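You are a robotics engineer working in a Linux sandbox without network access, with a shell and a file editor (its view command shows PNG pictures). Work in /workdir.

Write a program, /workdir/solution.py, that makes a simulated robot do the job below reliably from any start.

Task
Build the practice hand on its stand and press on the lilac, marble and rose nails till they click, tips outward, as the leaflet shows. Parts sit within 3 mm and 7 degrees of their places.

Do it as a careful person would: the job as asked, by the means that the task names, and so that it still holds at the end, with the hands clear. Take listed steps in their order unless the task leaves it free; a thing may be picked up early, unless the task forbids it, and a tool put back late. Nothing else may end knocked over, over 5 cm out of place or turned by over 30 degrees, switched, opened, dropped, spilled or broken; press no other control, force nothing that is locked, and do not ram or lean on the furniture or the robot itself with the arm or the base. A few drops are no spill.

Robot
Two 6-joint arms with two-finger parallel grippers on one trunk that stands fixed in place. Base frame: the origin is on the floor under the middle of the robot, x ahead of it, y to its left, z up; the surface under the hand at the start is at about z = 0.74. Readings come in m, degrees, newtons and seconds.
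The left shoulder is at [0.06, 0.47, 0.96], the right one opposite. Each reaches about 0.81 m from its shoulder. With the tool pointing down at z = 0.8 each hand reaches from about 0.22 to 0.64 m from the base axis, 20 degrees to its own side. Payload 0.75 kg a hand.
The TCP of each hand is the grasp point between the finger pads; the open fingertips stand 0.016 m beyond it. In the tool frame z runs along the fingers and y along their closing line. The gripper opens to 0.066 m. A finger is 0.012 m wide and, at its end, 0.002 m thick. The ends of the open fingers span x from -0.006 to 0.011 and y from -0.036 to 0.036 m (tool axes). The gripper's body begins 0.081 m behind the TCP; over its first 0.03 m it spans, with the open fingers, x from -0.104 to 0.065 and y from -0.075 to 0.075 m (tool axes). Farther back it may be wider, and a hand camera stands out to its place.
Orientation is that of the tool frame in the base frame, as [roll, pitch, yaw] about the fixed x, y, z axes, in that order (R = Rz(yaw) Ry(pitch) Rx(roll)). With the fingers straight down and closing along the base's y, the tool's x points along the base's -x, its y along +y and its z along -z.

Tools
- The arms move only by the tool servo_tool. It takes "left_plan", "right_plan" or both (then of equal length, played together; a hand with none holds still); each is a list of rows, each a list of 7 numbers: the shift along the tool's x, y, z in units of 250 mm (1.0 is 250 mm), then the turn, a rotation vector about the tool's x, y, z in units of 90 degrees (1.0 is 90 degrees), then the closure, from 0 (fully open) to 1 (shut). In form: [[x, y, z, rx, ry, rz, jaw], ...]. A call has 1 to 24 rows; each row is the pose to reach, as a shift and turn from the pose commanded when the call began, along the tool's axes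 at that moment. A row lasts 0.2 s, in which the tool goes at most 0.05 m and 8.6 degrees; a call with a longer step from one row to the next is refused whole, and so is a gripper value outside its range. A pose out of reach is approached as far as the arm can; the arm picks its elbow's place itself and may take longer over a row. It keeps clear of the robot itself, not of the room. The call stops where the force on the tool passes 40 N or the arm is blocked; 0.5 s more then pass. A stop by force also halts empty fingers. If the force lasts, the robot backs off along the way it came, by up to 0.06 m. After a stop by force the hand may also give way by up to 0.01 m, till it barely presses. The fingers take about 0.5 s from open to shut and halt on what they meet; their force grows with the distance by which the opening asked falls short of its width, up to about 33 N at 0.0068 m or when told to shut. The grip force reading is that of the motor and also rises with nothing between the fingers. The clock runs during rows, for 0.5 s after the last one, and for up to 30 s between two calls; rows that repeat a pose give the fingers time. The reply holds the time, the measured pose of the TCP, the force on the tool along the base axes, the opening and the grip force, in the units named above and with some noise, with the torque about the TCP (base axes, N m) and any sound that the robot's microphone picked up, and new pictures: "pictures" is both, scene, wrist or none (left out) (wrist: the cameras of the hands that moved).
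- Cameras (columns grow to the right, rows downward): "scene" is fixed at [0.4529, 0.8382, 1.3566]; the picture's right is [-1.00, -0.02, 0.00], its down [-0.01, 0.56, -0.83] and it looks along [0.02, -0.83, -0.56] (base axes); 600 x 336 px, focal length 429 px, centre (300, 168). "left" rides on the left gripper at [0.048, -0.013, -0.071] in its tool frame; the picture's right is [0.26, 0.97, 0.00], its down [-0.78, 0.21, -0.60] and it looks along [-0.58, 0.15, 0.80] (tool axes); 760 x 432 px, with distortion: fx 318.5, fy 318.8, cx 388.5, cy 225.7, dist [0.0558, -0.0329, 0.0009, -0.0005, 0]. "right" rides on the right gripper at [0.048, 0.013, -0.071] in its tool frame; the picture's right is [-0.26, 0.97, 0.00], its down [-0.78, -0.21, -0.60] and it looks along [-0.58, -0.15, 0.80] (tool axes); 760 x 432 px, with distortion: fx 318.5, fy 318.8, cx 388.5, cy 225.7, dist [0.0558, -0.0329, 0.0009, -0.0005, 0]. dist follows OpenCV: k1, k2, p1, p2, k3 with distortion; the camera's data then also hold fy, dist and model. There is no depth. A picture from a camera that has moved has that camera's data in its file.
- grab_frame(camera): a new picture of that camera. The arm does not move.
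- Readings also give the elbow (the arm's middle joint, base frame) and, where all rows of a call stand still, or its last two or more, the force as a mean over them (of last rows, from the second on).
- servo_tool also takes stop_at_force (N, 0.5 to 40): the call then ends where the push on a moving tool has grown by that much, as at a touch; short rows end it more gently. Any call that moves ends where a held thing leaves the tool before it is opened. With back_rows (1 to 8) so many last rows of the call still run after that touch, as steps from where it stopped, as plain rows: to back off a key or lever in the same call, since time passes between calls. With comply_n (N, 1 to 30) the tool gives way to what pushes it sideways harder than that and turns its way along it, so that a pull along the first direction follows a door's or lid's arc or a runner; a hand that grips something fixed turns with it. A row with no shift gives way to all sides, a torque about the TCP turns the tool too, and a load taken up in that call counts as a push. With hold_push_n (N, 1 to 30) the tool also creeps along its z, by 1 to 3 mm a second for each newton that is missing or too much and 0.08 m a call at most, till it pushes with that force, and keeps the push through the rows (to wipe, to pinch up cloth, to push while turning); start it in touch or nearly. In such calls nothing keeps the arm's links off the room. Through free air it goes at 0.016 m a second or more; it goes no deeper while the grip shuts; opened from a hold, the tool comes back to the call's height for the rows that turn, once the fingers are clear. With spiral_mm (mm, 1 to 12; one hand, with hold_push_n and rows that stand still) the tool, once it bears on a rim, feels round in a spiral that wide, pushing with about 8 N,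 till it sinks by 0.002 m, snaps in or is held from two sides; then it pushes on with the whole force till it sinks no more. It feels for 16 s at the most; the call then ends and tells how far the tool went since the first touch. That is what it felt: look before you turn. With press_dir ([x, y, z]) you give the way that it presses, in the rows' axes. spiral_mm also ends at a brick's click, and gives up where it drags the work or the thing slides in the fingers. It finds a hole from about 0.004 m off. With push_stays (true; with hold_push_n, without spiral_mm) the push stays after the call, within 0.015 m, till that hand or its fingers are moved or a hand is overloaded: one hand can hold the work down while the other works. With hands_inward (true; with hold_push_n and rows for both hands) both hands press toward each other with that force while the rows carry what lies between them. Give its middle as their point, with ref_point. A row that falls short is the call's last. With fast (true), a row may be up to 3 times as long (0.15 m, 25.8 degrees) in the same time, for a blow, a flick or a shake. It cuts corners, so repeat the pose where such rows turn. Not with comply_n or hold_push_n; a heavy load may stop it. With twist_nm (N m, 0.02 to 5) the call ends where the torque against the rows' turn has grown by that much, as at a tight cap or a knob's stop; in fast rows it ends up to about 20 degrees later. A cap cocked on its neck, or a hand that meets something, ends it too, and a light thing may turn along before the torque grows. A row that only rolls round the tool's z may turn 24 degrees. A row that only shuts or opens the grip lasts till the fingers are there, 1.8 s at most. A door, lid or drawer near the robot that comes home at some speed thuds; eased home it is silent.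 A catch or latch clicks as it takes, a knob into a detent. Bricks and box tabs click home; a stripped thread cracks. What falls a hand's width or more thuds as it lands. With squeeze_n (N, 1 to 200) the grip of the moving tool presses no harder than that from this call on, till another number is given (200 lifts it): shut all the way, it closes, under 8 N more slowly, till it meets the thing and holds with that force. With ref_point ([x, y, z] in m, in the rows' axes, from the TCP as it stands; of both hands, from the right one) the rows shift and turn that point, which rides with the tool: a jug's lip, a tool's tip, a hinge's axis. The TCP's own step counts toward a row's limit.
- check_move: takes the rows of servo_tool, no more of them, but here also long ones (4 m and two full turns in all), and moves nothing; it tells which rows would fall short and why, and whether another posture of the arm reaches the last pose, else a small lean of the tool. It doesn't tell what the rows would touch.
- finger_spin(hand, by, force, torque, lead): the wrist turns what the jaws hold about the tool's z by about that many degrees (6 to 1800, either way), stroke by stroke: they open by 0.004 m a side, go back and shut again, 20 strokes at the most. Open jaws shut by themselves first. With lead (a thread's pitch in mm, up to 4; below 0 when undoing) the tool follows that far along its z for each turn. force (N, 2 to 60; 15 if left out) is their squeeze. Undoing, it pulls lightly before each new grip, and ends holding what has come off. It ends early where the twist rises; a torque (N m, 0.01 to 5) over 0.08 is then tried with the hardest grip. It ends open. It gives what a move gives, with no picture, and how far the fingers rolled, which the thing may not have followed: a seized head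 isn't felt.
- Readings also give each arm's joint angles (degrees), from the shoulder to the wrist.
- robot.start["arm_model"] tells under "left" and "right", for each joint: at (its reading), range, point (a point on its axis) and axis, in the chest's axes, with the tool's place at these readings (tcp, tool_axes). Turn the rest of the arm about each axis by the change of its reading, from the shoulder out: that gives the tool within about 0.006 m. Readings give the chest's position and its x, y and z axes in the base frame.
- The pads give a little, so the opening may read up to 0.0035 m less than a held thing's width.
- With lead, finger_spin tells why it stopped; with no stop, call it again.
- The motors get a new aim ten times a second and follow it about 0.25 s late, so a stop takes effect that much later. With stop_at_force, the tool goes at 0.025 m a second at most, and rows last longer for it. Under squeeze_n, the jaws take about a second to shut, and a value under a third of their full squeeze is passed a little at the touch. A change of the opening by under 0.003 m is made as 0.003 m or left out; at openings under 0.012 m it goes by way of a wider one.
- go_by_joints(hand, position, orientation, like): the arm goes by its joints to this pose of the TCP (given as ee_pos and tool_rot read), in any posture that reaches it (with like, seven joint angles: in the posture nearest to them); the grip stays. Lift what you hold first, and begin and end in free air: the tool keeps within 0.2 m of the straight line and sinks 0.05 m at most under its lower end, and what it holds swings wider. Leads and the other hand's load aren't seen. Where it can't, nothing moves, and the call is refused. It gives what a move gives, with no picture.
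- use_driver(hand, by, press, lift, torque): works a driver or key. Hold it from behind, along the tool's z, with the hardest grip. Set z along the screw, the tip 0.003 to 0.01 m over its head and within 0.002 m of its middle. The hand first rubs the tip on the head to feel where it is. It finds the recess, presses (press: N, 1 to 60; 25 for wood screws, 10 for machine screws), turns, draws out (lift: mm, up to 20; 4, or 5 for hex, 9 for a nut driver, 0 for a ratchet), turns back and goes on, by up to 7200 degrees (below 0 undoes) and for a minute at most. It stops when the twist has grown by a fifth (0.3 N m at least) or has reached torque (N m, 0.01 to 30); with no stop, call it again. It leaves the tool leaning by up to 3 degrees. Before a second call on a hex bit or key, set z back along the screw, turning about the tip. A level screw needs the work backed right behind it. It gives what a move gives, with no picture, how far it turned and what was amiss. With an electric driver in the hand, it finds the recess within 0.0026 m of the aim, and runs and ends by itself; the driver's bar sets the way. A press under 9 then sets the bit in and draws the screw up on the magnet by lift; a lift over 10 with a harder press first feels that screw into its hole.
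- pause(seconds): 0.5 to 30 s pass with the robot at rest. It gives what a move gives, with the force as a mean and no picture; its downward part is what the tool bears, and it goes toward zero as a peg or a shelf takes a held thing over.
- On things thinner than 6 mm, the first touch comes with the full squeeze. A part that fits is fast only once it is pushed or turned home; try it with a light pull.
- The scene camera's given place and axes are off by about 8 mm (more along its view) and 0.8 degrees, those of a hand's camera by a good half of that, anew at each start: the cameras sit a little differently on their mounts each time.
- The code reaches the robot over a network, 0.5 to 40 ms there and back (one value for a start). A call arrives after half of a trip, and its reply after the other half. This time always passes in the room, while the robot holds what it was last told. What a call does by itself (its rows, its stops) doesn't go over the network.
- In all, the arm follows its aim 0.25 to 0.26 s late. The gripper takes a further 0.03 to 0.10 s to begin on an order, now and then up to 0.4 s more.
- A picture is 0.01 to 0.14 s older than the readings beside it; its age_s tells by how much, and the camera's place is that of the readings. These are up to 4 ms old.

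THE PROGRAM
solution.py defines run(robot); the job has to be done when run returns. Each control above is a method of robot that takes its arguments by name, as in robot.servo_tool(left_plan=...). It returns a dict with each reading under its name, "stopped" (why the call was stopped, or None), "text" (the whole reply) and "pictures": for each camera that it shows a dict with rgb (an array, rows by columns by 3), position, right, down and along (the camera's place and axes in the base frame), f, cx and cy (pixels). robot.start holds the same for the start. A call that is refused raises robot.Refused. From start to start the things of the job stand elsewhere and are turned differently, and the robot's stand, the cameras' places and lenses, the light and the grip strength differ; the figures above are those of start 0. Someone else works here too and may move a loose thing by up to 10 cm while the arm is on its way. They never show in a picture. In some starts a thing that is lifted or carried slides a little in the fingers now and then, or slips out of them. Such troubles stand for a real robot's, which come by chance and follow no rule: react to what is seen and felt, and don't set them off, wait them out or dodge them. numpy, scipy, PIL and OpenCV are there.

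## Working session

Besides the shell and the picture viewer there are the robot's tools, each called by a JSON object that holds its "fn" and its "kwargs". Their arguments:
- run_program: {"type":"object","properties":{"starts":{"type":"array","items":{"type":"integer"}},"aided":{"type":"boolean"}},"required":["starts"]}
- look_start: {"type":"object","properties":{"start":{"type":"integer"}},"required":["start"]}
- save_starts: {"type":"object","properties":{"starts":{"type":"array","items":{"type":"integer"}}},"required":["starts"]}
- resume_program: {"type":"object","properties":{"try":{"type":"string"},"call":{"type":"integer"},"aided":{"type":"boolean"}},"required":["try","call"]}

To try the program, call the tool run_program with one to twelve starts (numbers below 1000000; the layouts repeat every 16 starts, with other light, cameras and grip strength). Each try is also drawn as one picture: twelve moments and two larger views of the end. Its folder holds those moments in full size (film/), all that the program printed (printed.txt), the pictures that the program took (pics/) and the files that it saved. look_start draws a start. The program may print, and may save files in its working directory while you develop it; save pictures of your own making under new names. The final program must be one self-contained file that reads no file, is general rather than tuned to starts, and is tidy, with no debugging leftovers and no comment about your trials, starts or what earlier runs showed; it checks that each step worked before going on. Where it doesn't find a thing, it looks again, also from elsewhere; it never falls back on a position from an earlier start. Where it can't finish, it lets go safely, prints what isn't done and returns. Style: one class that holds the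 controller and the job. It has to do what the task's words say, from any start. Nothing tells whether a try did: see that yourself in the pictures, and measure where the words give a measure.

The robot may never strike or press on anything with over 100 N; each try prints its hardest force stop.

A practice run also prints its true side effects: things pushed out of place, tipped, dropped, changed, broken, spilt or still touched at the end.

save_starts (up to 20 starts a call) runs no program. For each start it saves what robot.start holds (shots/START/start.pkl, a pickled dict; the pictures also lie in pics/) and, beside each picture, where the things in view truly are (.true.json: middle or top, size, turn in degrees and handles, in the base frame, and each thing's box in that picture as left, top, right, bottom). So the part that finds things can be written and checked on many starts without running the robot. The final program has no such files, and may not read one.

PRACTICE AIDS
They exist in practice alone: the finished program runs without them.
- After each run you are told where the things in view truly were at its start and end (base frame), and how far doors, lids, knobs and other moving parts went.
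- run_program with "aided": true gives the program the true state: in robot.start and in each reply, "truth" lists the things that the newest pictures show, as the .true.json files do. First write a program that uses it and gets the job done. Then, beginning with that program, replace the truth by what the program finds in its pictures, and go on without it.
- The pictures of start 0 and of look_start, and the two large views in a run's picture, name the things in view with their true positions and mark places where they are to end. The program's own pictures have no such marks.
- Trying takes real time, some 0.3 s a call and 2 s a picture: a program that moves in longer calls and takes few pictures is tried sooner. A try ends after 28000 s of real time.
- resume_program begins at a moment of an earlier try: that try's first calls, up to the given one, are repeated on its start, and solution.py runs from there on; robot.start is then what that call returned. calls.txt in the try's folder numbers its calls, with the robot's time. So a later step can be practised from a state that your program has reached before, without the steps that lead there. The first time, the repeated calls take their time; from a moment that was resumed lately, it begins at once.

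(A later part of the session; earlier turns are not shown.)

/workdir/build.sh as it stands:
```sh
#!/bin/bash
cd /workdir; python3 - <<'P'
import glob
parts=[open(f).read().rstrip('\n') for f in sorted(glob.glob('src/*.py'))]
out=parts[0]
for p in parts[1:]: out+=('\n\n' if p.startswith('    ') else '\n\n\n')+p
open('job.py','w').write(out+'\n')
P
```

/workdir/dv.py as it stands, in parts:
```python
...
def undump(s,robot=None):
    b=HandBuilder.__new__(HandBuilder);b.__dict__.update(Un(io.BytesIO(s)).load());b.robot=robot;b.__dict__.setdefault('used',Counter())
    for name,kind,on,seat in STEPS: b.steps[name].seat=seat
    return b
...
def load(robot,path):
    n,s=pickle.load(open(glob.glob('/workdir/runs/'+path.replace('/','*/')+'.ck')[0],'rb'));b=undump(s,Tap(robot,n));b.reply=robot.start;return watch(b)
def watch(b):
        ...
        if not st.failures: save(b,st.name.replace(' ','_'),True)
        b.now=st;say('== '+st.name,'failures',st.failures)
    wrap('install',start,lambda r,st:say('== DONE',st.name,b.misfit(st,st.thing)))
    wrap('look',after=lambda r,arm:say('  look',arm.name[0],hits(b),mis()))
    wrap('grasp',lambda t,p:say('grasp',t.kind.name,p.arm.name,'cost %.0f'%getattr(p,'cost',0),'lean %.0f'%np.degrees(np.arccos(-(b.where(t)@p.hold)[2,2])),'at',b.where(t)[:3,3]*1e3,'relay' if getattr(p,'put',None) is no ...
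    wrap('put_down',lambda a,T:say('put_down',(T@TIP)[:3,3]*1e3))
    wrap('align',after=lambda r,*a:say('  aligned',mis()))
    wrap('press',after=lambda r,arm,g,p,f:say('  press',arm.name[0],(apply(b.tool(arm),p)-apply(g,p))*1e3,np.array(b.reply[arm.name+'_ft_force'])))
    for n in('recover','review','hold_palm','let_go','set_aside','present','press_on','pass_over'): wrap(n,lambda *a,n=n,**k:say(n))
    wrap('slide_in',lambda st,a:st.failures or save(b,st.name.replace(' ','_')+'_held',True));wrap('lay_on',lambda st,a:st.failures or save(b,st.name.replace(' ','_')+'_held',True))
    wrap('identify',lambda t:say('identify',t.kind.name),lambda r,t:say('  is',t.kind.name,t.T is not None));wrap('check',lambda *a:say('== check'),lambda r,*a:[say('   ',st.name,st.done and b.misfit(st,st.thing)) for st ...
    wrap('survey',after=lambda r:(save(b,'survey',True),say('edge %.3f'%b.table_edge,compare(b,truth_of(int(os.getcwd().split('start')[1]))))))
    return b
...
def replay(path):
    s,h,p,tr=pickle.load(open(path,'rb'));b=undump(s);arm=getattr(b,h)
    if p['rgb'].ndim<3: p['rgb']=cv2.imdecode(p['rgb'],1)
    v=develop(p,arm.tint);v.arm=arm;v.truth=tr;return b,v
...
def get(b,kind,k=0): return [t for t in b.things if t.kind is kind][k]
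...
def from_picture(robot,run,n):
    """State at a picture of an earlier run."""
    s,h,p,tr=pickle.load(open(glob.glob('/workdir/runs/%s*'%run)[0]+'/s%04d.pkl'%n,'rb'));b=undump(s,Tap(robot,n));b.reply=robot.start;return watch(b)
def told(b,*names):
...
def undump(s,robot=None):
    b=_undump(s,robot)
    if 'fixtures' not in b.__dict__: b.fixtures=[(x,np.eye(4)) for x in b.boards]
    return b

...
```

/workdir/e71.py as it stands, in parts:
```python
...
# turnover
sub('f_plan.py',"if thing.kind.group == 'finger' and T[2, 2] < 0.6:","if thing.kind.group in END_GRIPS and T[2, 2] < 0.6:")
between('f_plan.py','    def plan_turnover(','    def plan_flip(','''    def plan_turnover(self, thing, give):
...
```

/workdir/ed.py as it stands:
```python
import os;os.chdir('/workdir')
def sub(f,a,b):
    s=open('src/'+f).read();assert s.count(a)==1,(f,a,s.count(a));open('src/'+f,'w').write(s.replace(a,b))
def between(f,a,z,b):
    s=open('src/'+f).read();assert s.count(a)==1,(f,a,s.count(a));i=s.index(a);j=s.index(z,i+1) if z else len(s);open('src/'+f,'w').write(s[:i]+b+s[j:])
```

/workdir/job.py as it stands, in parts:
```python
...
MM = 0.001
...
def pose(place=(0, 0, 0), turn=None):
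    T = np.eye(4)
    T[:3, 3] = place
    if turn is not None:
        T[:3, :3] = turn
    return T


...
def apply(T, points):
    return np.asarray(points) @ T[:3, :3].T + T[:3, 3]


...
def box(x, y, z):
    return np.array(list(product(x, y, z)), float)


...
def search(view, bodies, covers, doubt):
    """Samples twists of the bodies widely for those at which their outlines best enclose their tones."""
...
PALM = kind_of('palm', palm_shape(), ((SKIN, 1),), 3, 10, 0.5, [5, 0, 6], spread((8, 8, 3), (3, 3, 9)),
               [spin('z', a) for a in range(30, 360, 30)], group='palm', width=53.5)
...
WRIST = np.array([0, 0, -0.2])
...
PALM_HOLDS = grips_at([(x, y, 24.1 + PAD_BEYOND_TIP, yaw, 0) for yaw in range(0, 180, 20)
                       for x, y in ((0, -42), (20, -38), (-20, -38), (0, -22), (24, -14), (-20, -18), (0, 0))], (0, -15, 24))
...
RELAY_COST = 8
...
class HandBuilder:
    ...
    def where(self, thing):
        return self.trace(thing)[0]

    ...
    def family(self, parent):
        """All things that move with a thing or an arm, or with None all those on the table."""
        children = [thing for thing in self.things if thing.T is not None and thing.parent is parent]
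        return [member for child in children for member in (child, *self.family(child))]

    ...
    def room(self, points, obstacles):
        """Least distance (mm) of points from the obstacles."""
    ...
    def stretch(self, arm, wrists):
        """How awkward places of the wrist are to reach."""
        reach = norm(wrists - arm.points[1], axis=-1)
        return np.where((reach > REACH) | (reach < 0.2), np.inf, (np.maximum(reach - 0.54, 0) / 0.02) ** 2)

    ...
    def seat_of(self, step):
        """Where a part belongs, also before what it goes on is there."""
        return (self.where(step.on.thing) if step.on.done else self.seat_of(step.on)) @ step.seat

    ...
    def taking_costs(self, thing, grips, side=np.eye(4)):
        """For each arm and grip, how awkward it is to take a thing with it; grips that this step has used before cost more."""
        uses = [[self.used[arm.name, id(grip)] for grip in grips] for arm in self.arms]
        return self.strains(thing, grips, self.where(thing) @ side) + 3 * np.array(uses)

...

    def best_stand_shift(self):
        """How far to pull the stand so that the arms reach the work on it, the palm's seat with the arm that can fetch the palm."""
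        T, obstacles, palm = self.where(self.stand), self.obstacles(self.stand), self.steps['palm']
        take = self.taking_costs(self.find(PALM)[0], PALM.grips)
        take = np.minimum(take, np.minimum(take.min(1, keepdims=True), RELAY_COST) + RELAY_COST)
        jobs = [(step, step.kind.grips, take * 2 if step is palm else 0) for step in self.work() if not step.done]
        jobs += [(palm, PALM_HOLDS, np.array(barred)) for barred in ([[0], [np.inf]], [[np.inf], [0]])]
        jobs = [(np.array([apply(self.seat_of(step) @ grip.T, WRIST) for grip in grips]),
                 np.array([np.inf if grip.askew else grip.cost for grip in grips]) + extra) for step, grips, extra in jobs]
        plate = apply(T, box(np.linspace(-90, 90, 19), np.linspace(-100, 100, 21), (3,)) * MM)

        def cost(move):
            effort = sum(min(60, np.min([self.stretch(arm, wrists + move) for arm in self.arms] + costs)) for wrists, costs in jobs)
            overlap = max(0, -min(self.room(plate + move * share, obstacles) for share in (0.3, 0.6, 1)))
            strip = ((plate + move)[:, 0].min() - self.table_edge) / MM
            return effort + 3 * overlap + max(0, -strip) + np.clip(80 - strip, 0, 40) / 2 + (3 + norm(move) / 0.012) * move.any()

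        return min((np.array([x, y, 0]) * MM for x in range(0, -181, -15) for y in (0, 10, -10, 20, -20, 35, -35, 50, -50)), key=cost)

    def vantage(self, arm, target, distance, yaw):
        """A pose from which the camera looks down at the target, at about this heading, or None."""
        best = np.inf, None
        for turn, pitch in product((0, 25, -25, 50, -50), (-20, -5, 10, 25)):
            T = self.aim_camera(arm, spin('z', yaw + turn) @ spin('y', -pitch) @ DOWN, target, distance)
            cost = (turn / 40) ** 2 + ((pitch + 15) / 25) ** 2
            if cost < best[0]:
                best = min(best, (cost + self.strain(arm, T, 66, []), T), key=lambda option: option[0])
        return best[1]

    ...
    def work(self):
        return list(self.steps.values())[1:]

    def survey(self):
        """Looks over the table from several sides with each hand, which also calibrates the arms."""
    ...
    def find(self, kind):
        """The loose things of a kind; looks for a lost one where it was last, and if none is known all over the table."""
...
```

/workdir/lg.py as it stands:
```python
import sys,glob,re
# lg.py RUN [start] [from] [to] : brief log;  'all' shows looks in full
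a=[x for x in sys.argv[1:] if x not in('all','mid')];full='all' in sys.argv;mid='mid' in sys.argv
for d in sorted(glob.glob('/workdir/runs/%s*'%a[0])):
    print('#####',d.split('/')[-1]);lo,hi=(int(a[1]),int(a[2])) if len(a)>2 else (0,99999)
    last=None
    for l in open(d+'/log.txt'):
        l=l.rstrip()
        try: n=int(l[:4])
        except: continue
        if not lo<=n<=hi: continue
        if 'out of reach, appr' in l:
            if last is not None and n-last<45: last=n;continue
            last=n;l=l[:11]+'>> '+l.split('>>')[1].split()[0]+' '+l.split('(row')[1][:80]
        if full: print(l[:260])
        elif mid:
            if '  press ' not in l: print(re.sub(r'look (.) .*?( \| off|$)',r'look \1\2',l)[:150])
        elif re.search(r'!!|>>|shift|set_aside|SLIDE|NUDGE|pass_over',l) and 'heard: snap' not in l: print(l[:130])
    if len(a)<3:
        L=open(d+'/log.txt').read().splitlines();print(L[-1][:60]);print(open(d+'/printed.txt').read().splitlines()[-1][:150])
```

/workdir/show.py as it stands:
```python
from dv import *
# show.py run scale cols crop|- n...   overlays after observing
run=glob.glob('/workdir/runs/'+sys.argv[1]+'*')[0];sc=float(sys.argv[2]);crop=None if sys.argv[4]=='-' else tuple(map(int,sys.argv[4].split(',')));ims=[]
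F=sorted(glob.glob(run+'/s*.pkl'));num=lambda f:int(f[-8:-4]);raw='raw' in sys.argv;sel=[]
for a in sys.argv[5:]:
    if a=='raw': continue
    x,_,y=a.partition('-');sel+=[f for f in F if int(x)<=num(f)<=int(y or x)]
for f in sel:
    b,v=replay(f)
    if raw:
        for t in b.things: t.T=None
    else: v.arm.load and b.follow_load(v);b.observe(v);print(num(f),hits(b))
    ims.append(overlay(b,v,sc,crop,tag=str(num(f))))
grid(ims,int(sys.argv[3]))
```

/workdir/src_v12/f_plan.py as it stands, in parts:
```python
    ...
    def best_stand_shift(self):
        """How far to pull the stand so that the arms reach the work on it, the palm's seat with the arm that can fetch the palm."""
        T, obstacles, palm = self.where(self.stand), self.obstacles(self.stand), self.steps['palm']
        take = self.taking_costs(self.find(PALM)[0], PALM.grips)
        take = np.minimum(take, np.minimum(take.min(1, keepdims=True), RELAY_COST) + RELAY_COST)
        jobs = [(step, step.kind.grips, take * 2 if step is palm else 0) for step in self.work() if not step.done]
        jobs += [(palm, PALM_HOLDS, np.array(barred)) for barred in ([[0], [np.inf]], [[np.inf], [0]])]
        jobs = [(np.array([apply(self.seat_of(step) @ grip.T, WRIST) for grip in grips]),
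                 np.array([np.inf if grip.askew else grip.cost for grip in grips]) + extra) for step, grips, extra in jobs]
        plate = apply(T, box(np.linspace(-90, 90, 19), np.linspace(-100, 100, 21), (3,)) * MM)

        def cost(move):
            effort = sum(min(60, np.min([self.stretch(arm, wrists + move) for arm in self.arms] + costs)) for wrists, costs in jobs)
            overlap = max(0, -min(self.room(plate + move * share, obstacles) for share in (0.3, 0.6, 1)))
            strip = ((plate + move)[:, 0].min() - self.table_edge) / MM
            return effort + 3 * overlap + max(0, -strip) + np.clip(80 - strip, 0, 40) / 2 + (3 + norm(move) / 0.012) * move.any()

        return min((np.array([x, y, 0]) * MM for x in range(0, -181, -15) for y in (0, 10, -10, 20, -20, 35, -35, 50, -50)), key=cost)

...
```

```bash
cd /workdir && python3 lg.py 088_start140 && python3 lg.py 088_start138 && cat > an4.py <<'P'
from dv import *
# true poses of a thing over the pictures of a run (printed on change)
run=glob.glob('/workdir/runs/'+sys.argv[1]+'*')[0];lo,hi=(int(sys.argv[3]),int(sys.argv[4])) if len(sys.argv)>3 else (0,9999);last=[]
for f in sorted(glob.glob(run+'/s*.pkl')):
    n=int(f[-8:-4])
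    if not lo<=n<=hi: continue
    tr=pickle.load(open(f,'rb'))[3] or []
    for t in tr:
        if sys.argv[2] in t['name']:
            k=np.r_[np.array(t['centre'])*1e3,t['yaw'],t['tilt']]
            if not any(np.abs(k-x).max()<float(os.environ.get('TH',2.5)) for x in last): last.append(k);print(n,t['name'][:12],k)
P
python3 an4.py 088_start140 'palm board'; python3 an4.py 088_start140 'hand stand'
```

```text
##### 088_start140
  30  106s shift [-75.  50.   0.]
  57  158s   !! in grasp the cradle bar is not where it was
  61  165s shift [ 0. 35.  0.]
 131  294s shift [0. 0. 0.]
 575 1173s   !! in grasp the jaws did not close on the marble nail as they should
 810 1658s    >> stopped in row 3 (left hand): the force on the tool passed its limit at 41 N (the readings are from after the sto
 810 1658s   !! in press the left hand was stopped
 905 1835s   !! in grasp the lilac nail is not where it was
1074 2128s   !! in grasp the jaws did not close on the lilac nail as they should
1162 2309s    >> stopped in row 6 (right hand): the force on the tool passed its limit at 40 N (the readings are from after the st
1162 2309s   !! in press the right hand was stopped
1398 2750s grasp medium finger left cost 0 lean 6 at [477.  
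call limit
##### 088_start138
  30  116s shift [0. 0. 0.]
  81  232s   !! in slide_in the cradle bar did not go in
  84  244s shift [0. 0. 0.]
 117  327s shift [0. 0. 0.]
 676 1530s   !! in install the little nail does not sit in its place
 746 1689s   !! in fetch the lilac nail cannot be gripped as it lies
 818 1836s   !! in fetch the lilac nail cannot be gripped as it lies
 839 1880s   !! in fetch the lilac nail cannot be gripped as it lies
 940 2089s   look r  
Not done: little nail, thumb nail
4 palm board [441. 219. 743. -87.   0.]
54 palm board [438. 249. 743. -93.   0.]
82 palm board [440. 275. 743. -95.   0.]
4 hand stand [522.  18. 759.  86.   0.]
54 hand stand [454.  78. 759.  87.   0.]
82 hand stand [448. 104. 759.  85.   0.]
```

```bash
cd /workdir && cat > an5.py <<'P'
from dv import *
def maps(self):
    T, obstacles, palm = self.where(self.stand), self.obstacles(self.stand), self.steps['palm']
    take = self.taking_costs(get(self,PALM), PALM.grips)
    take = np.minimum(take, np.minimum(take.min(1, keepdims=True), RELAY_COST) + RELAY_COST)
    jobs = [(step, step.kind.grips, take * 2 if step is palm else 0) for step in self.work() if not step.done]
    jobs += [(palm, PALM_HOLDS, np.array(barred)) for barred in ([[0], [np.inf]], [[np.inf], [0]])]
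    jobs = [(np.array([apply(self.seat_of(step) @ grip.T, WRIST) for grip in grips]), np.array([np.inf if grip.askew else grip.cost for grip in grips]) + extra) for step, grips, extra in jobs]
    rings=[apply(T, box(np.linspace(k-90, 90-k, 19), np.linspace(k-100, 100-k, 21), (3,)) * MM) for k in (0,10,20,30,40,50)]
    ys=(-50,-35,-20,0,20,35,50,70,85);print('     ',ys,'edge',self.table_edge)
    for x in range(0,-181,-15):
        o=''
        for y in ys:
            move=np.array([x,y,0])*MM;e=[min(60, np.min([self.stretch(arm, wrists + move) for arm in self.arms] + costs)) for wrists, costs in jobs]
            o+=' %4.0f/%d'%(sum(e),sum(self.room(r+move,obstacles)<0 for r in rings))
        print('%4d'%x,o,' strip %.0f'%(((rings[0]+move)[:,0].min()-self.table_edge)/MM))
    for x,y in (-75,50),(-75,85),(-120,20),(-135,20):
        move=np.array([x,y,0])*MM;print(x,y,np.array([[min(60, np.min(self.stretch(arm, wrists + move) + (costs if costs.ndim==1 else costs[k]))) for wrists, costs in jobs] for k,arm in enumerate(self.arms)]).round(0))
b=undump(pickle.load(open(glob.glob('runs/'+sys.argv[1]+'*')[0]+'/survey.ck','rb'))[1]);maps(b)
P
python3 an5.py 088_start140; python3 lg.py 088_start140 | head -1; grep -E "grasp |put_down|== " runs/088_start140/log.txt | grep -v DONE | cut -c1-100
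```

```text
      (-50, -35, -20, 0, 20, 35, 50, 70, 85) edge 0.2630000000000001
   0   161/1  317/0  319/0  316/0  307/0  198/1   75/3   57/4   47/6  strip 149
 -15    95/1  160/0  304/0  254/0  141/0   74/1   59/3   44/5   37/6  strip 134
 -30    80/1   86/0  197/0  194/0   74/0   57/2   45/3   34/5   28/6  strip 119
 -45    63/1   70/0   83/0   80/0   58/0   44/2   35/3   26/5   22/6  strip 104
 -60    48/1   56/0   68/0   64/0   44/0   34/2   27/3   21/5   17/6  strip 89
 -75    38/1   43/0   53/0   50/0   35/0   27/2   21/3   16/5   12/6  strip 74
 -90    29/1   34/0   40/0   39/0   28/1   21/2   17/3   11/5   10/6  strip 59
-105    21/1   25/0   30/0   32/0   22/0   17/2   12/3    9/5    7/6  strip 44
-120    16/1   17/0   22/0   25/0   17/0   12/2    9/3    6/5    5/6  strip 29
-135    11/1   12/0   17/0   18/0   13/0    9/2    7/3    4/5    4/6  strip 14
-150     7/1    9/0   12/0   13/0    9/0    7/2    4/3    3/5    2/6  strip -1
-165     5/1    6/0    8/0    9/0    7/0    4/1    3/3    2/5    2/6  strip -16
-180     3/1    5/0    5/0    6/0    5/0    3/1    2/3    1/5    1/6  strip -31
-75 50 [[ 2.  0.  2.  1.  2.  2.  0.  3.  3.  2.  3.  0.  0. 60.]
 [ 6. 37. 60. 12. 60. 60.  6. 60. 60. 60. 60.  9. 60.  1.]]
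-75 85 [[ 1.  0.  1.  0.  1.  1.  0.  2.  2.  1.  1.  0.  0. 60.]
 [ 9. 60. 60. 60. 60. 60. 10. 60. 60. 60. 60. 60. 60.  3.]]
-120 20 [[ 2.  0.  1.  1.  2.  2.  0.  3.  3.  1.  3.  0.  0. 60.]
 [ 3. 33.  5.  5.  6.  5.  3.  9.  8.  8.  6.  4. 60.  0.]]
-135 20 [[ 1.  0.  1.  0.  1.  2.  0.  2.  3.  1.  2.  0.  0. 60.]
 [ 2. 32.  4.  4.  5.  4.  3.  8.  7.  7.  4.  4. 60.  0.]]
##### 088_start140
  30  105s == cradle bar failures 0
  30  107s grasp stand left cost 4 lean 32 at [516.9  16.6 740. ] 
  54  151s grasp cradle bar left cost 7 lean 32 at [345.5 154.8 744.2] 
  57  158s   !! in grasp the cradle bar is not where it was
  61  165s == cradle bar failures 1
  61  166s grasp stand left cost 0 lean 0 at [450.7  74.7 740. ] 
  89  214s grasp cradle bar left cost 2 lean 23 at [337.4 214.5 744.8] 
 131  293s == palm failures 0
 131  294s grasp palm left cost 0 lean 8 at [501.8 279.9 746.5] 
 161  355s == middle finger failures 0
 166  384s grasp long finger right cost 9 lean 0 at [ 407.7 -147.8  754.1] relay
 180  401s put_down [368.9 -34.8 743.9]
 194  440s grasp long finger left cost 1 lean 15 at [341.4 -20.5 748.3] 
 238  513s == index finger failures 0
 242  540s grasp medium finger right cost 9 lean 0 at [ 512.3 -221.4  753.9] relay
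 256  556s put_down [341.7 -12.  743.9]
 272  613s grasp medium finger left cost 0 lean 7 at [313.1 -12.5 749.1] 
 311  688s == ring finger failures 0
 315  714s grasp medium finger right cost 10 lean 0 at [ 414.  -349.2  747.9] relay
 326  731s put_down [323.  -62.7 743.9]
 343  768s grasp medium finger left cost 1 lean 16 at [323.2 -30.8 747.4] 
 379  832s == little finger failures 0
 383  848s grasp short finger right cost 10 lean 0 at [ 512.8 -260.4  753.8] relay
 394  862s put_down [355.  -46.7 743.9]
 405  888s grasp short finger left cost 1 lean 16 at [355.3 -15.5 748.8] 
 441  966s == thumb failures 0
 441  970s grasp thumb right cost 10 lean 16 at [ 553.9 -155.3  755. ] relay
 459  993s put_down [311.4 -12.  746.3]
 471 1017s grasp thumb left cost 0 lean 2 at [343.8 -14.1 748.4] 
 516 1089s == middle nail failures 0
 516 1093s grasp marble nail right cost 27 lean 0 at [ 368.  -141.3  758. ] relay
 529 1110s put_down [339.  -54.  738.3]
 553 1150s grasp marble nail left cost 18 lean 16 at [338.7 -61.  739.1] 
 575 1173s   !! in grasp the jaws did not close on the marble nail as they should
 580 1180s == middle nail failures 1
 590 1202s grasp marble nail left cost 22 lean 16 at [341.9 -65.2 740. ] 
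 665 1346s == ring nail failures 0
 665 1347s grasp marble nail right cost 28 lean 0 at [ 369.1 -261.3  757.9] relay
 680 1367s put_down [339.  -54.  738.3]
 704 1415s grasp marble nail left cost 20 lean 16 at [339.8 -60.6 739. ] 
 819 1673s == ring nail failures 1
 857 1758s == index nail failures 0
 857 1760s grasp lilac nail right cost 21 lean 0 at [ 368.6 -181.2  758. ] relay
 871 1777s put_down [323.  -30.  738.3]
 898 1821s grasp lilac nail left cost 13 lean 8 at [322.6 -36.9 739.2] 
 905 1835s   !! in grasp the lilac nail is not where it was
 909 1842s == index nail failures 1
 927 1881s grasp lilac nail left cost 20 lean 16 at [ 310.5 -106.2  739.3] 
1015 2049s == little nail failures 0
1015 2050s grasp lilac nail right cost 27 lean 0 at [ 369.9 -301.2  757.7] relay
1030 2067s put_down [339.  -54.  738.3]
1055 2108s grasp lilac nail left cost 18 lean 17 at [339.1 -61.7 740.5] 
1074 2128s   !! in grasp the jaws did not close on the lilac nail as they should
1079 2135s == little nail failures 1
1090 2158s grasp lilac nail left cost 21 lean 17 at [339.1 -62.5 740.6] 
1171 2325s == little nail failures 2
1208 2412s == thumb nail failures 0
1208 2414s grasp rose nail right cost 16 lean 0 at [ 369.3 -220.9  758. ] relay
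1222 2428s put_down [310.  -41.2 738.3]
1246 2464s grasp rose nail left cost 8 lean 8 at [308.9 -38.  740.7] 
1340 2640s == check
1347 2652s == middle finger failures 0
1347 2653s grasp long finger left cost 2 lean 15 at [481.7 100.6 775.1] 
1372 2701s == little finger failures 0
1372 2701s grasp short finger left cost 3 lean 16 at [476.4  56.7 775.1] 
1391 2733s == check
1398 2747s == index finger failures 0
1398 2750s grasp medium finger left cost 0 lean 6 at [477.  123.7 776.1] 
```

```bash
cd /workdir && cp job.py /tmp/job_prev.py && python3 - <<'P'
from ed import *
between('f_plan.py','    def best_stand_shift(self):','    def vantage(','''    def relay_costs(self, kind):
        """For each arm, the cost of having the other bring it a part of this kind, if it reaches none of them."""
        wrists = [apply(self.where(thing) @ grip.T, WRIST) for thing in self.family(None) if thing.kind is kind for grip in kind.grips]
        return np.array([[RELAY_COST * bool(wrists and np.isinf(self.stretch(arm, np.array(wrists)).min()))] for arm in self.arms])

    def best_stand_shift(self):
        """How far to pull the stand so that the arms reach the work on it, best each seat with the arm that can fetch its part."""
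        T, obstacles, palm = self.where(self.stand), self.obstacles(self.stand), self.steps['palm']
        take = self.taking_costs(self.find(PALM)[0], PALM.grips)
        take = np.minimum(take, np.minimum(take.min(1, keepdims=True), RELAY_COST) + RELAY_COST)
        jobs = [(step, step.kind.grips, take * 2 if step is palm else self.relay_costs(step.kind)) for step in self.work() if not step.done]
        jobs += [(palm, PALM_HOLDS, np.array(barred)) for barred in ([[0], [np.inf]], [[np.inf], [0]])]
        jobs = [(np.array([apply(self.seat_of(step) @ grip.T, WRIST) for grip in grips]),
                 np.array([np.inf if grip.askew else grip.cost for grip in grips]) + extra) for step, grips, extra in jobs]
        plates = [apply(T, box(np.linspace(-1, 1, 19) * (90 - inset), np.linspace(-1, 1, 21) * (100 - inset), (3,)) * MM) for inset in (0, 10, 20)]

        def cost(move):
            effort = sum(min(60, np.min([self.stretch(arm, wrists + move) for arm in self.arms] + costs)) for wrists, costs in jobs)
            overlaps = [move.any() and any(self.room(plate + move * share, obstacles) < 0 for share in (0.3, 0.6, 1)) for plate in plates]
            strip = ((plates[0] + move)[:, 0].min() - self.table_edge) / MM
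            return effort + np.dot(overlaps, (7, 15, 200)) + max(0, -strip) + np.clip(80 - strip, 0, 40) / 2 + (3 + norm(move) / 0.012) * move.any()

        return min((np.array([x, y, 0]) * MM for x in range(0, -181, -15) for y in (0, 10, -10, 20, -20, 35, -35, 50, -50)), key=cost)

''')
P
./build.sh; cat > an6.py <<'P'
from dv import *
for d in sorted(glob.glob('runs/088*')):
    b=undump(pickle.load(open(d+'/survey.ck','rb'))[1])
    old=[l.split('shift')[1].strip() for l in open(d+'/log.txt') if 'shift' in l]
    t0=time.time();m=b.best_stand_shift();dt=time.time()-t0;o=[m*1e3]
    if m.any():
        b.stand.T=pose(m)@b.stand.T;o.append(b.best_stand_shift()*1e3)
    L=open(d+'/log.txt').read()
    print(d[-3:],int(d[-3:])%16,'old',old[:2],'new',*o,'%.1fs'%dt,'relays',len(re.findall('relay',L)))
P
python3 an6.py
```

```text
119 7 old ['[0. 0. 0.]', '[0. 0. 0.]'] new [-45. -35.   0.] [0. 0. 0.] 1.4s relays 5
132 4 old ['[-30.  50.   0.]', '[0. 0. 0.]'] new [-30.  50.   0.] [0. 0. 0.] 1.6s relays 5
133 5 old ['[0. 0. 0.]', '[0. 0. 0.]'] new [-60. -10.   0.] [0. 0. 0.] 1.6s relays 4
134 6 old ['[-30.  20.   0.]', '[0. 0. 0.]'] new [-30.   0.   0.] [0. 0. 0.] 1.5s relays 2
135 7 old ['[0. 0. 0.]', '[0. 0. 0.]'] new [-45. -35.   0.] [0. 0. 0.] 1.4s relays 5
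136 8 old ['[0. 0. 0.]', '[0. 0. 0.]'] new [-60. -10.   0.] [0. 0. 0.] 1.4s relays 3
137 9 old ['[-45.  20.   0.]', '[0. 0. 0.]'] new [-45. -10.   0.] [0. 0. 0.] 1.3s relays 3
138 10 old ['[0. 0. 0.]', '[0. 0. 0.]'] new [-45. -35.   0.] [0. 0. 0.] 1.4s relays 4
139 11 old ['[-60.  20.   0.]', '[0. 0. 0.]'] new [-60. -20.   0.] [0. 0. 0.] 1.5s relays 4
140 12 old ['[-75.  50.   0.]', '[ 0. 35.  0.]'] new [-150.  -35.    0.] [0. 0. 0.] 1.5s relays 10
141 13 old ['[-30.  35.   0.]', '[0. 0. 0.]'] new [-30.  10.   0.] [0. 0. 0.] 1.4s relays 4
146 2 old ['[-45.  20.   0.]', '[0. 0. 0.]'] new [-45.  10.   0.] [0. 0. 0.] 1.5s relays 5
```

```bash
cd /workdir && cat > an6.py <<'P'
from dv import *
orig=HandBuilder.relay_costs
for d in sorted(glob.glob('runs/088*')):
    b=undump(pickle.load(open(d+'/survey.ck','rb'))[1])
    old=[l.split('shift')[1].strip() for l in open(d+'/log.txt') if 'shift' in l];o=[]
    for w in 0,0.25,0.5:
        HandBuilder.relay_costs=lambda s,k:w*orig(s,k);o.append(b.best_stand_shift()[:2]*1e3)
    L=open(d+'/log.txt').read()
    print(d[-3:],int(d[-3:])%16,'old',old[0],'new',*o,'relays',[x[:8] for x in re.findall('grasp (.*) (?:left|right) .*relay',L)])
P
python3 an6.py
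```

```text
119 7 old [0. 0. 0.] new [0. 0.] [0. 0.] [0. 0.] relays ['medium f', 'short fi', 'thumb', 'marble n', 'lilac na']
132 4 old [-30.  50.   0.] new [-30.  50.] [-30.  50.] [-30.  50.] relays ['long fin', 'medium f', 'short fi', 'marble n', 'lilac na']
133 5 old [0. 0. 0.] new [0. 0.] [0. 0.] [0. 0.] relays ['medium f', 'short fi', 'thumb', 'lilac na']
134 6 old [-30.  20.   0.] new [-30.  20.] [-30.  20.] [-30.   0.] relays ['short fi', 'lilac na']
135 7 old [0. 0. 0.] new [0. 0.] [0. 0.] [0. 0.] relays ['medium f', 'short fi', 'thumb', 'marble n', 'lilac na']
136 8 old [0. 0. 0.] new [0. 0.] [-60. -10.] [-60. -10.] relays ['medium f', 'short fi', 'lilac na']
137 9 old [-45.  20.   0.] new [-45.  20.] [-45.   0.] [-45.   0.] relays ['medium f', 'short fi', 'lilac na']
138 10 old [0. 0. 0.] new [0. 0.] [0. 0.] [0. 0.] relays ['medium f', 'short fi', 'marble n', 'lilac na']
139 11 old [-60.  20.   0.] new [-60.  20.] [-60.  10.] [-60.  10.] relays ['medium f', 'short fi', 'marble n', 'lilac na']
140 12 old [-75.  50.   0.] new [-150.  -35.] [-150.  -35.] [-150.  -35.] relays ['long fin', 'medium f', 'medium f', 'short fi', 'thumb', 'marble n', 'marble n', 'lilac na', 'lilac na', 'rose nai']
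141 13 old [-30.  35.   0.] new [-30.  35.] [-30.  35.] [-30.  35.] relays ['medium f', 'short fi', 'marble n', 'lilac na']
146 2 old [-45.  20.   0.] new [-45.  20.] [-45.  20.] [-45.  10.] relays ['long fin', 'medium f', 'short fi', 'marble n', 'lilac na']
```

```bash
cd /workdir && python3 - <<'P'
from ed import *
between('f_plan.py','    def relay_costs(self, kind):','    def best_stand_shift','')
sub('f_plan.py','take * 2 if step is palm else self.relay_costs(step.kind))','take * 2 if step is palm else 0)')
sub('f_plan.py',"the work on it, best each seat with the arm that can fetch its part.","the work on it, the palm's seat with the arm that can fetch the palm.")
P
./build.sh; cat > an7.py <<'P'
from dv import *
# per nail: estimated misfit before release, after release, before press; true relative yaw after release and at the end
def rel(tr,st,b):
    seat=b.seat_of(b.steps[st])[:3,3]
    ns=[t for t in tr if 'nail' in t['name'] and norm(np.array(t['centre'][:2])-seat[:2])<0.016]
    if not ns: return None
    n=ns[0];fs=[t for t in tr if ('finger' in t['name'] or 'thumb' in t['name']) and 'board' not in t['name']]
    def d(f):
        a=np.radians(f['yaw']);v=np.array(n['centre'][:2])-f['centre'][:2];return abs(v@[np.cos(a),np.sin(a)])
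    f=min(fs,key=d,default=None)
    return None if f is None or d(f)>0.006 else round((n['yaw']-f['yaw']+180)%360-180)
for d in sorted(glob.glob('runs/'+sys.argv[1]+'*')):
    L=open(d+'/log.txt').read().splitlines();st=None;last=None;out=[]
    for i,l in enumerate(L):
        m=re.search(r'== (\w+ nail) fail',l)
        if m: st=m[1]
        elif '== ' in l and 'DONE' not in l: st=None
        if st and (l.endswith('let_go') or l.endswith('hold_palm')):
            pre=next((x for x in L[i::-1] if ' look ' in x),None);post=next((x for x in L[i:] if ' look ' in x),None)
            if l.endswith('let_go') and not('off' in pre and any('aligned' in x for x in L[i-3:i])): continue
            if l.endswith('hold_palm'): post=[x for x in L[i:i+30] if ' look ' in x][1:2] or [post];post=post[0]
            n=int(post[:4]);b,v=replay(d+'/s%04d.pkl'%n)
            g=lambda x:np.array(x.split('off [')[1].rstrip(']').split(),float) if 'off [' in x else np.full(6,np.nan)
            if l.endswith('let_go'): out.append('\n   %4d %-6s rel %s -> %s true %s'%(n,st[:6],g(pre)[[0,1,2,3,4,5]],g(post)[[0,1,5]],rel(v.truth,st,b)))
            else: out.append(' | press %.1f true %s'%(g(post)[5],rel(v.truth,st,b)))
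    print(d[5:],''.join(out))
P
python3 an7.py 088
```

```text
088_start119 
    390 middle rel [-0.4 -1.4  4.4  0.9 -0.6 -0.9] -> [-0.4 -1.2 -0.7] true -1 | press -1.3 true -1
    492 ring n rel [ 0.1 -1.6  5.9 -0.8  0.1 -0.1] -> [-0.4 -1.2 -1.2] true 0 | press -0.6 true 0
    557 index  rel [ 0.1 -1.8  6.6  0.2 -0.3 -0.3] -> [-0.3 -1.6 -0.2] true -1 | press 0.2 true -1
    674 little rel [-0.1 -0.8  5.9  0.4  0.9  0.6] -> [-0.9 -0.4  2.4] true 1 | press 1.5 true 1
    754 thumb  rel [ 0.2 -0.8  5.   0.5 -0.3  0.1] -> [-0.1 -0.7  1.1] true 1 | press 0.8 true 1
088_start132 
    437 middle rel [ 0.2 -1.9  4.6 -0.2 -0.3 -0.1] -> [ 0.4 -1.  -0.7] true -1 | press -1.3 true -2
    544 ring n rel [ 0.1 -0.8  4.9 -0.3  0.3  0.5] -> [-0.2 -0.7 -0.8] true -1 | press -1.0 true -1
    609 index  rel [ 0.3 -1.3  6.   0.3 -0.3 -0.6] -> [-0.6 -1.2  2.5] true 3 | press 3.5 true 3
    716 little rel [ 0.2 -0.9  5.3  0.7 -0.2 -0.4] -> [-0.7 -0.4  3.1] true 0 | press 1.9 true 0
    785 thumb  rel [ 0.5 -1.2  5.5  0.8 -0.9 -0.9] -> [-0.  -1.1  1.4] true 1 | press 0.9 true 1
088_start133 
    425 middle rel [-0.3 -1.6  6.8 -0.  -0.1 -0.2] -> [ 0.2 -1.2 -2.5] true -2 | press -2.3 true -2
    522 ring n rel [-0.1 -1.   4.3  0.5 -0.6 -0.7] -> [-0.2 -0.8 -0.9] true 0 | press -1.2 true -1
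    586 index  rel [ 0.1 -0.5  5.7  1.2 -0.6  0.3] -> [ 0.3 -0.5  0.9] true 0 | press 1.4 true 1
    692 little rel [ 0.1 -1.3  5.8  0.3 -0.2  0.5] -> [-0.  -1.  -0.7] true -1 | press -2.0 true -1
    754 thumb  rel [-0.  -0.9  6.   1.1 -0.4 -0.4] -> [-0.  -0.6  0.5] true -1 | press 0.1 true -1
088_start134 
    416 middle rel [-0.3 -1.9  6.1  1.  -0.8 -0. ] -> [-0.2 -0.8  1.2] true 2 | press 1.3 true 2
    476 ring n rel [-0.3 -1.1  6.3  0.7 -0.3 -0.3] -> [ 0.2 -0.2 -0.4] true 0 | press -0.3 true 0
    541 index  rel [-0.4 -0.6  6.   0.4 -1.1 -0.6] -> [-0.1 -0.3  0.5] true 0 | press 1.2 true 1
    653 little rel [-0.5 -0.6  5.8  0.4 -0.   0.6] -> [ 0.3 -0.4  1.2] true 0 | press 0.7 true 0
    721 thumb  rel [-0.  -0.5  6.1  0.5 -0.5 -0.6] -> [ 0.  -0.5 -0.1] true 0 | press -0.3 true 0
088_start135 
    401 middle rel [-0.  -1.6  5.3 -1.6  1.1  0.9] -> [ 0.1 -1.4  1.6] true 1 | press 1.6 true 1
    505 ring n rel [ 0.1 -1.8  5.5 -0.5 -0.  -0.2] -> [-0.3 -1.2  1. ] true 1 | press 1.1 true 1
    577 index  rel [-0.2 -1.7  5.1  0.2 -1.1 -0.8] -> [-0.4 -1.5 -1. ] true 0 | press -0.5 true -1
    681 little rel [-0.2 -2.2  5.5  0.1 -0.2 -0. ] -> [-0.2 -1.7  1.9] true -1 | press 1.2 true 0
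    753 thumb  rel [ 0.  -1.   5.3 -1.8 -0.4 -0.1] -> [ 0.6 -0.6  0. ] true 0 | press -0.5 true -1
088_start136 
    380 middle rel [ 0.4 -0.9  5.7 -1.9  1.2  0.7] -> [ 0.5 -0.7  1.3] true 1 | press -0.9 true 1
    448 ring n rel [-0.2 -1.4  5.6 -2.   0.3  0.7] -> [ 0.1 -0.5  0.7] true 1 | press 0.6 true 1
    519 index  rel [ 0.1 -1.6  6.5 -1.4 -0.4 -0.4] -> [-0.  -1.4 -0.4] true -1 | press 0.7 true -1
    626 little rel [ 0.3 -2.   4.9 -0.  -0.   0.1] -> [-0.1 -1.4  0.6] true -1 | press 0.5 true -1
    699 thumb  rel [-0.2 -1.8  5.9  0.6  0.2  0. ] -> [ 0.3 -1.4  1.5] true 0 | press 1.2 true 0
088_start137 
    429 middle rel [-0.1 -1.2  4.5 -0.8 -0.7  0. ] -> [-0.4 -1.1 -3. ] true 1 | press -1.7 true 1
    494 ring n rel [-0.2 -1.4  6.   1.2 -0.9 -0.6] -> [-0.3 -0.9 -3.2] true -2 | press -2.0 true -1
    673 index  rel [-0.4 -1.5  4.7 -0.8  0.3 -0.8] -> [-0.  -0.9  0. ] true -1 | press 0.4 true 0
    794 little rel [-0.4 -1.6  5.7  2.7  1.2  0.2] -> [-0.3 -1.2 -1.2] true 0 | press -1.1 true 0
    857 thumb  rel [ 0.2 -1.7  5.8  0.4 -1.1 -0.7] -> [-0.3 -1.5 -1.9] true -2 | press -2.2 true -2
088_start138 
    411 middle rel [-0.4 -0.7  4.7  1.  -1.3 -0.4] -> [-0.1  0.1 -1.1] true -2 | press -1.6 true -2
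    509 ring n rel [-0.5 -0.6  5.3 -0.1  0.9 -0.2] -> [ 0.1 -0.2 -1.8] true 0 | press -0.5 true 0
    573 index  rel [-0.2 -1.1  6.6 -1.5  0.4 -0. ] -> [ 0.1 -0.9  0.6] true 1 | press 1.0 true 1
    674 little rel [ 0.6 -0.7  4.1 -2.   0.2 -0.6] -> [ 0.6 -0.7 -0.6] true None
088_start139 
    388 middle rel [-0.1 -0.8  6.4  1.   0.2 -0.6] -> [ 0.4 -0.4  0. ] true 1 | press 0.4 true 1
    504 ring n rel [-0.5 -0.3  5.5 -3.3 -0.5 -0.2] -> [-0.4 -0.1 -0.6] true 2 | press 0.6 true 2
    569 index  rel [-0.2 -1.9  5.8 -0.5 -0.1 -0.2] -> [ 0.1 -1.4 -0.2] true 0 | press 0.3 true 0
    676 little rel [-0.1 -1.6  4.9  1.  -0.2  0. ] -> [-0.6 -1.2  4.1] true 1 | press 1.3 true 1
    736 thumb  rel [-0.1 -1.3  5.3  0.2 -0.8 -0.3] -> [ 0.1 -0.8  0.4] true 0 | press -0.0 true 0
088_start140 
    630 middle rel [-0.2 -1.1  5.6 -0.3 -0.4 -0. ] -> [-0.1 -0.9 -0.1] true 0 | press -0.0 true 0
    776 ring n rel [-0.2 -1.   4.6 -2.6  0.1 -1.3] -> [-0.2 -0.4 -1.2] true -1 | press -1.2 true -1 | press -1.2 true -1
    974 index  rel [-0.1 -1.4  4.9  0.3 -0.1  0.5] -> [ 0.1 -0.9 -1. ] true -1 | press -1.2 true -2
   1127 little rel [ 0.4 -1.5  6.4 -0.4 -0.1  0. ] -> [-0.  -1.3 -0.4] true -1 | press 0.4 true 0 | press -0.7 true -1
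   1307 thumb  rel [ 0.  -1.3  5.9 -0.1 -1.5  0.2] -> [ 0.5 -1.   1.5] true 0 | press 1.2 true 0
088_start141 
    389 middle rel [ 0.  -1.3  4.5 -0.2 -1.1  0.2] -> [-0.1 -1.2 -0. ] true 0 | press -0.3 true 0
    536 ring n rel [-0.  -1.8  5.6 -0.6 -0.5  0.1] -> [ 0.  -1.4  0.7] true 0 | press 0.7 true 1
    595 index  rel [ 0.3 -1.1  5.1 -0.2  0.3  0.2] -> [ 0.3 -1.   0.6] true 0 | press 0.8 true 0
    702 little rel [ 0.  -1.4  4.7 -0.3 -0.  -0. ] -> [-0.2 -1.  -7. ] true -8
    736 little rel [-0.5 -0.7  5.4 -0.3 -0.3 -0.4] -> [-0.2 -0.4 -2.8] true 0 | press -1.4 true -1
    802 thumb  rel [-0.4 -0.8  6.3 -0.2  0.4  0.5] -> [-0.2 -0.8  4.3] true 4 | press 4.1 true 4
088_start146 
    433 middle rel [-0.6 -1.3  5.   0.1 -1.6 -1.2] -> [-0.2 -0.7 -1.7] true -1 | press -1.8 true -2
    536 ring n rel [ 0.  -1.3  6.3 -0.1  0.3 -0.2] -> [-0.1 -1.1 -1.6] true 0 | press -1.2 true 0
    602 index  rel [-0.  -0.8  6.2 -0.5 -0.2 -0.1] -> [ 0.2 -0.5  2.2] true 2 | press 2.2 true 1
    706 little rel [-0.5 -0.5  5.4  1.2  0.3 -0. ] -> [-0.2 -0.5  4.4] true 3 | press 3.5 true 2
    767 thumb  rel [ 0.3 -1.7  5.3  0.1 -0.8  0. ] -> [ 0.5 -0.9  2. ] true 1 | press 1.2 true 1
```

```bash
cd /workdir && TH=1.5 python3 an4.py 088_start140 'lilac' 1120 1400; python3 lg.py 088_start140 1150 1400 mid | grep -v "look\|aligned" | cut -c1-120 | tail -48; TH=2 python3 an4.py 088_start138 'lilac' 660 941; python3 lg.py 088_start138 672 760 all | cut -c1-210
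```

```text
1121 lilac nail [549. 144. 780. 105.   0.]
1121 lilac nail [525.  35. 786.  65.   2.]
1127 lilac nail [528.  34. 782.  64.   0.]
1149 lilac nail [549. 142. 780. 104.   0.]
1149 lilac nail [529.  34. 781.  64.   3.]
1171 lilac nail [531.  35. 782.  65.   0.]
1212 lilac nail [530.  36. 781.  59.   0.]
1367 lilac nail [548. 141. 780. 102.   1.]
1367 lilac nail [530.  36. 780.  57.   1.]
1386 lilac nail [523.  36. 780.  55.   2.]
1391 lilac nail [523.  37. 781.  56.   0.]
1270 2488s present
1301 2557s let_go
1307 2564s press_on
1309 2568s hold_palm
1331 2623s    >> heard: snap
1340 2640s == DONE thumb nail [ 0.4 -1.   0.  -0.2  0.1  1. ]
1340 2640s == check
1340 2640s review
1343 2645s review
1347 2652s     cradle bar [ 0.3  0.1  0.3 -0.4  0.2 -0.5]
1347 2652s     palm [-0.5 -0.7  0.5  0.3 -0.1  0.2]
1347 2652s     middle finger False
1347 2652s     index finger [-0.2 -1.8 -0.5  0.5  0.4  0.6]
1347 2652s     ring finger [-0.2 -1.  -0.5  0.4 -0.6 -0.4]
1347 2652s     little finger False
1347 2652s     thumb [ 0.2 -1.3 -0.9 -0.6  1.   1.9]
1347 2652s     middle nail [ 1.8 -2.2 -0.7  0.8  0.7  0.7]
1347 2652s     ring nail [-0.1 -0.   0.9  0.4  0.1 -2.6]
1347 2652s     index nail [-0.1 -0.4  0.5  0.6 -0.5 -2.6]
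1347 2652s     little nail [ 2.9 -6.7 -0.7 -0.   0.7 -4.5]
1347 2652s     thumb nail [ 0.4 -0.9 -0.1 -0.5  0.1  0.9]
1347 2652s == middle finger failures 0
1347 2653s grasp long finger left cost 2 lean 15 at [481.7 100.6 775.1]
1361 2673s   width 15.5 [ 0.  -0.5 -0.4  0.   0.   0. ]
1367 2692s let_go
1372 2701s == DONE middle finger [ 0.3 -1.2 -0.   0.   0.1  0.6]
1372 2701s == little finger failures 0
1372 2701s grasp short finger left cost 3 lean 16 at [476.4  56.7 775.1]
1384 2716s   width 13.799999999999999 [-0.   0.  -0.6 -0.4  0.1  0. ]
1386 2724s let_go
1391 2733s == DONE little finger [-0.   0.7 -0.  -0.2  0.4  0.1]
1391 2733s == check
1391 2733s review
1394 2739s review
1398 2747s     cradle bar [-0.3 -0.1  0.4 -2.   0.2 -0.5]
1398 2747s     palm [-0.  -0.4  0.6  0.4  0.   0.5]
1398 2747s     middle finger [ 0.1 -1.7 -0.6  0.3 -0.6 -0. ]
1398 2747s     index finger False
1398 2747s     ring finger [-0.3 -1.3 -0.4  0.1  0.4 -0.6]
1398 2747s     little finger [-0.4 -0.1 -0.4  0.1  0.4  0.4]
1398 2747s     thumb [-0.1 -1.3 -0.7 -0.5  1.1  0.7]
1398 2747s     middle nail [-0.3  0.8  1.2 -0.6  0.5 -1.3]
1398 2747s     ring nail [-0.1 -0.4  0.7  1.5  0.5 -2.8]
1398 2747s     index nail [-1.8 -3.2 -1.1  3.3 -1.  -3.1]
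1398 2747s     little nail [-0.4 -0.7  0.4  1.1  0.7 -8.7]
1398 2747s     thumb nail [ 0.1 -0.8  0.2 -0.4  0.2  0.7]
1398 2747s == index finger failures 0
1398 2750s grasp medium finger left cost 0 lean 6 at [477.  123.7 776.1]
660 lilac nail [343.  23. 780. -68.   0.]
660 lilac nail [ 356.  133.  798. -109.    2.]
662 lilac nail [ 356.  130.  797. -107.    6.]
664 lilac nail [ 356.  131.  790. -108.    6.]
668 lilac nail [ 358.  130.  787. -108.    6.]
674 lilac nail [352. 117. 752. -37. 174.]
##### 088_start138
 674 1526s   look l stan:0.84/0.6 crad:0.60/0.4 palm:0.80/0.6 long:0.78/0.4 marb:0.86/0.8 medi:0.59/0.3 lila:0.76/1.0 medi:0.74/0.5 marb:0.82/0.8 shor:0.86/0.5 lila:0.01/0.6  | off [ 0.6 -0.7  1.5 -0.   0.  -0.
 674 1526s review
 676 1530s   look l stan:0.87/0.7 crad:0.57/0.5 palm:0.83/0.6 long:0.73/0.7 marb:0.88/1.0 medi:0.72/0.7 lila:0.86/1.0 medi:0.74/0.6 marb:0.85/0.9 shor:0.77/0.6 lila:0.00/0.8 thum:0.77/0.7  | off [ 0.6 -0.7  1.5
 676 1530s   !! in install the little nail does not sit in its place
 676 1530s recover
 676 1530s review
 678 1533s   look l stan:0.87/0.7 crad:0.57/0.5 palm:0.83/0.6 long:0.70/0.7 marb:0.88/1.0 medi:0.73/0.6 lila:0.85/1.0 medi:0.73/0.6 marb:0.86/0.8 shor:0.73/0.6 lila:0.00/0.8 thum:0.72/0.7  | off [ 0.6 -0.7  1.5
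 678 1533s == little nail failures 1
 680 1538s   look l stan:0.87/0.6 crad:0.61/0.4 palm:0.85/0.6 long:0.66/0.5 marb:0.88/1.0 medi:0.55/0.2 lila:0.86/1.0 medi:0.67/0.7 marb:0.86/0.9 shor:0.78/0.8
 682 1543s   look l stan:0.88/0.7 crad:0.60/0.5 palm:0.73/0.2 long:0.72/0.7 marb:0.88/1.0 medi:0.68/0.8 lila:0.84/1.0 medi:0.73/0.6 marb:0.86/0.9 shor:0.78/0.7 thum:0.73/0.6
 685 1550s   look l stan:0.73/0.3 crad:0.48/0.4 palm:0.79/0.5 long:0.75/0.7 marb:0.87/1.0 medi:0.81/0.4 medi:0.71/0.7 marb:0.87/1.0 shor:0.81/0.7 thum:0.48/0.2
 687 1555s   look l stan:0.84/0.2 crad:0.73/0.2 palm:0.84/0.5 marb:0.88/0.6 lila:0.85/0.4 shor:0.86/0.7
 689 1559s   look l stan:0.85/0.7 crad:0.46/0.4 palm:0.76/0.7 long:0.72/0.6 marb:0.77/0.7 medi:0.66/0.6 lila:0.77/1.0 medi:0.79/0.6 marb:0.69/0.6 shor:0.85/0.5 thum:0.73/0.7 rose:0.87/1.0
 691 1564s   look l stan:0.83/0.3 crad:0.45/0.5 palm:0.77/0.3 long:0.72/0.4 medi:0.76/0.5 medi:0.76/0.5 shor:0.83/0.8 thum:0.77/0.7
 693 1568s   look l stan:0.85/0.8 crad:0.65/0.6 palm:0.78/0.7 long:0.82/0.6 medi:0.68/0.7 lila:0.86/0.5 medi:0.86/0.6 marb:0.78/0.3 shor:0.86/0.8 thum:0.71/0.7
 695 1573s   look l stan:0.83/0.2 palm:0.85/0.4
 697 1577s   look l medi:0.84/0.1
 699 1582s   look l stan:0.87/0.3 palm:0.86/0.5 thum:0.82/0.1
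 701 1587s   look l crad:0.60/0.2 palm:0.82/0.2 shor:0.80/0.3
 704 1593s   look r stan:0.87/0.2 rose:0.88/1.0
 706 1598s   look r crad:0.48/0.2 palm:0.56/0.1 long:0.53/0.3 medi:0.70/0.4 medi:0.45/0.2 thum:0.70/0.5
 709 1605s   look l stan:0.87/0.1
 712 1611s   look r stan:0.76/0.1 palm:0.85/0.2
 714 1616s   look r
 716 1620s   look r
 718 1623s   look r
 720 1627s   look r rose:0.79/0.6
 722 1631s   look r
 724 1634s   look r
 727 1641s   look l stan:0.78/0.3 crad:0.62/0.5 palm:0.81/0.5 long:0.69/0.7 marb:0.88/0.9 medi:0.65/0.7 lila:0.82/1.0 medi:0.77/0.6 marb:0.88/0.8 shor:0.86/0.7 thum:0.75/0.5
 729 1645s   look l stan:0.88/0.6 crad:0.57/0.6 palm:0.83/0.6 long:0.73/0.7 marb:0.88/0.9 medi:0.68/0.7 lila:0.82/0.9 medi:0.73/0.6 marb:0.85/0.6 shor:0.81/0.7 thum:0.79/0.4 rose:0.87/1.0
 731 1650s   look l stan:0.84/0.4 crad:0.20/0.1 palm:0.74/0.9 long:0.43/0.1 medi:0.42/0.3 shor:0.59/0.2 thum:0.83/0.6
 733 1656s   look l stan:0.78/0.5 crad:0.54/0.2 palm:0.79/0.9 long:0.79/0.7 marb:0.85/0.9 medi:0.63/0.6 lila:0.82/0.9 medi:0.71/0.7 marb:0.86/0.9 shor:0.83/0.4 thum:0.82/0.6
 735 1660s   look l stan:0.73/0.4 crad:0.56/0.3 palm:0.86/0.2 medi:0.72/0.3 marb:0.88/0.7 shor:0.75/0.5
 737 1665s   look l crad:0.52/0.3 shor:0.86/0.3 lila:0.63/0.9
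 739 1670s   look l stan:0.85/0.4 crad:0.57/0.3 palm:0.76/0.2 long:0.76/0.4 marb:0.84/1.0 medi:0.70/0.2 lila:0.81/1.0 medi:0.81/0.6 marb:0.85/0.9 shor:0.76/0.7 lila:0.70/0.8
 741 1675s   look l stan:0.85/0.5 crad:0.57/0.5 palm:0.68/0.2 long:0.75/0.7 marb:0.85/0.7 medi:0.76/0.7 lila:0.81/1.0 medi:0.78/0.6 marb:0.87/0.9 shor:0.84/0.7 thum:0.60/0.4 lila:0.70/0.9
 744 1681s   look l stan:0.74/0.3 crad:0.56/0.4 palm:0.71/0.2 long:0.76/0.7 marb:0.85/0.6 medi:0.73/0.5 medi:0.77/0.5 marb:0.85/1.0 shor:0.85/0.7 thum:0.61/0.4 lila:0.69/0.8
 746 1689s   !! in fetch the lilac nail cannot be gripped as it lies
 746 1689s recover
 747 1691s review
 750 1696s   look l stan:0.87/0.7 crad:0.57/0.5 palm:0.81/0.6 long:0.73/0.7 marb:0.88/1.0 medi:0.74/0.7 lila:0.86/1.0 medi:0.75/0.6 marb:0.86/0.8 shor:0.84/0.7 thum:0.76/0.7
 750 1696s == little nail failures 2
 752 1699s   look l stan:0.87/0.5 crad:0.62/0.3 palm:0.80/0.5 long:0.70/0.3 marb:0.87/1.0 medi:0.64/0.2 lila:0.83/0.4 medi:0.77/0.6 marb:0.87/0.8 shor:0.85/0.7
 754 1704s   look l stan:0.74/0.4 crad:0.51/0.4 palm:0.77/0.4 long:0.80/0.7 marb:0.86/0.6 medi:0.82/0.5 medi:0.79/0.6 marb:0.87/1.0 shor:0.82/0.7 thum:0.48/0.5
 756 1709s   look l stan:0.86/0.6 crad:0.52/0.4 palm:0.84/0.7 long:0.74/0.7 marb:0.88/1.0 medi:0.50/0.3 lila:0.86/1.0 medi:0.74/0.6 marb:0.81/0.9 shor:0.75/0.7
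 758 1713s   look l stan:0.87/0.7 crad:0.62/0.5 palm:0.71/0.2 long:0.79/0.7 marb:0.88/1.0 medi:0.74/0.7 lila:0.77/1.0 medi:0.75/0.6 marb:0.88/0.9 shor:0.84/0.7 thum:0.72/0.7
```

```bash
cd /workdir && python3 show.py 088_start138 0.9 2 - raw 676 682 737 741 744 748
```

```text
(no output)
```

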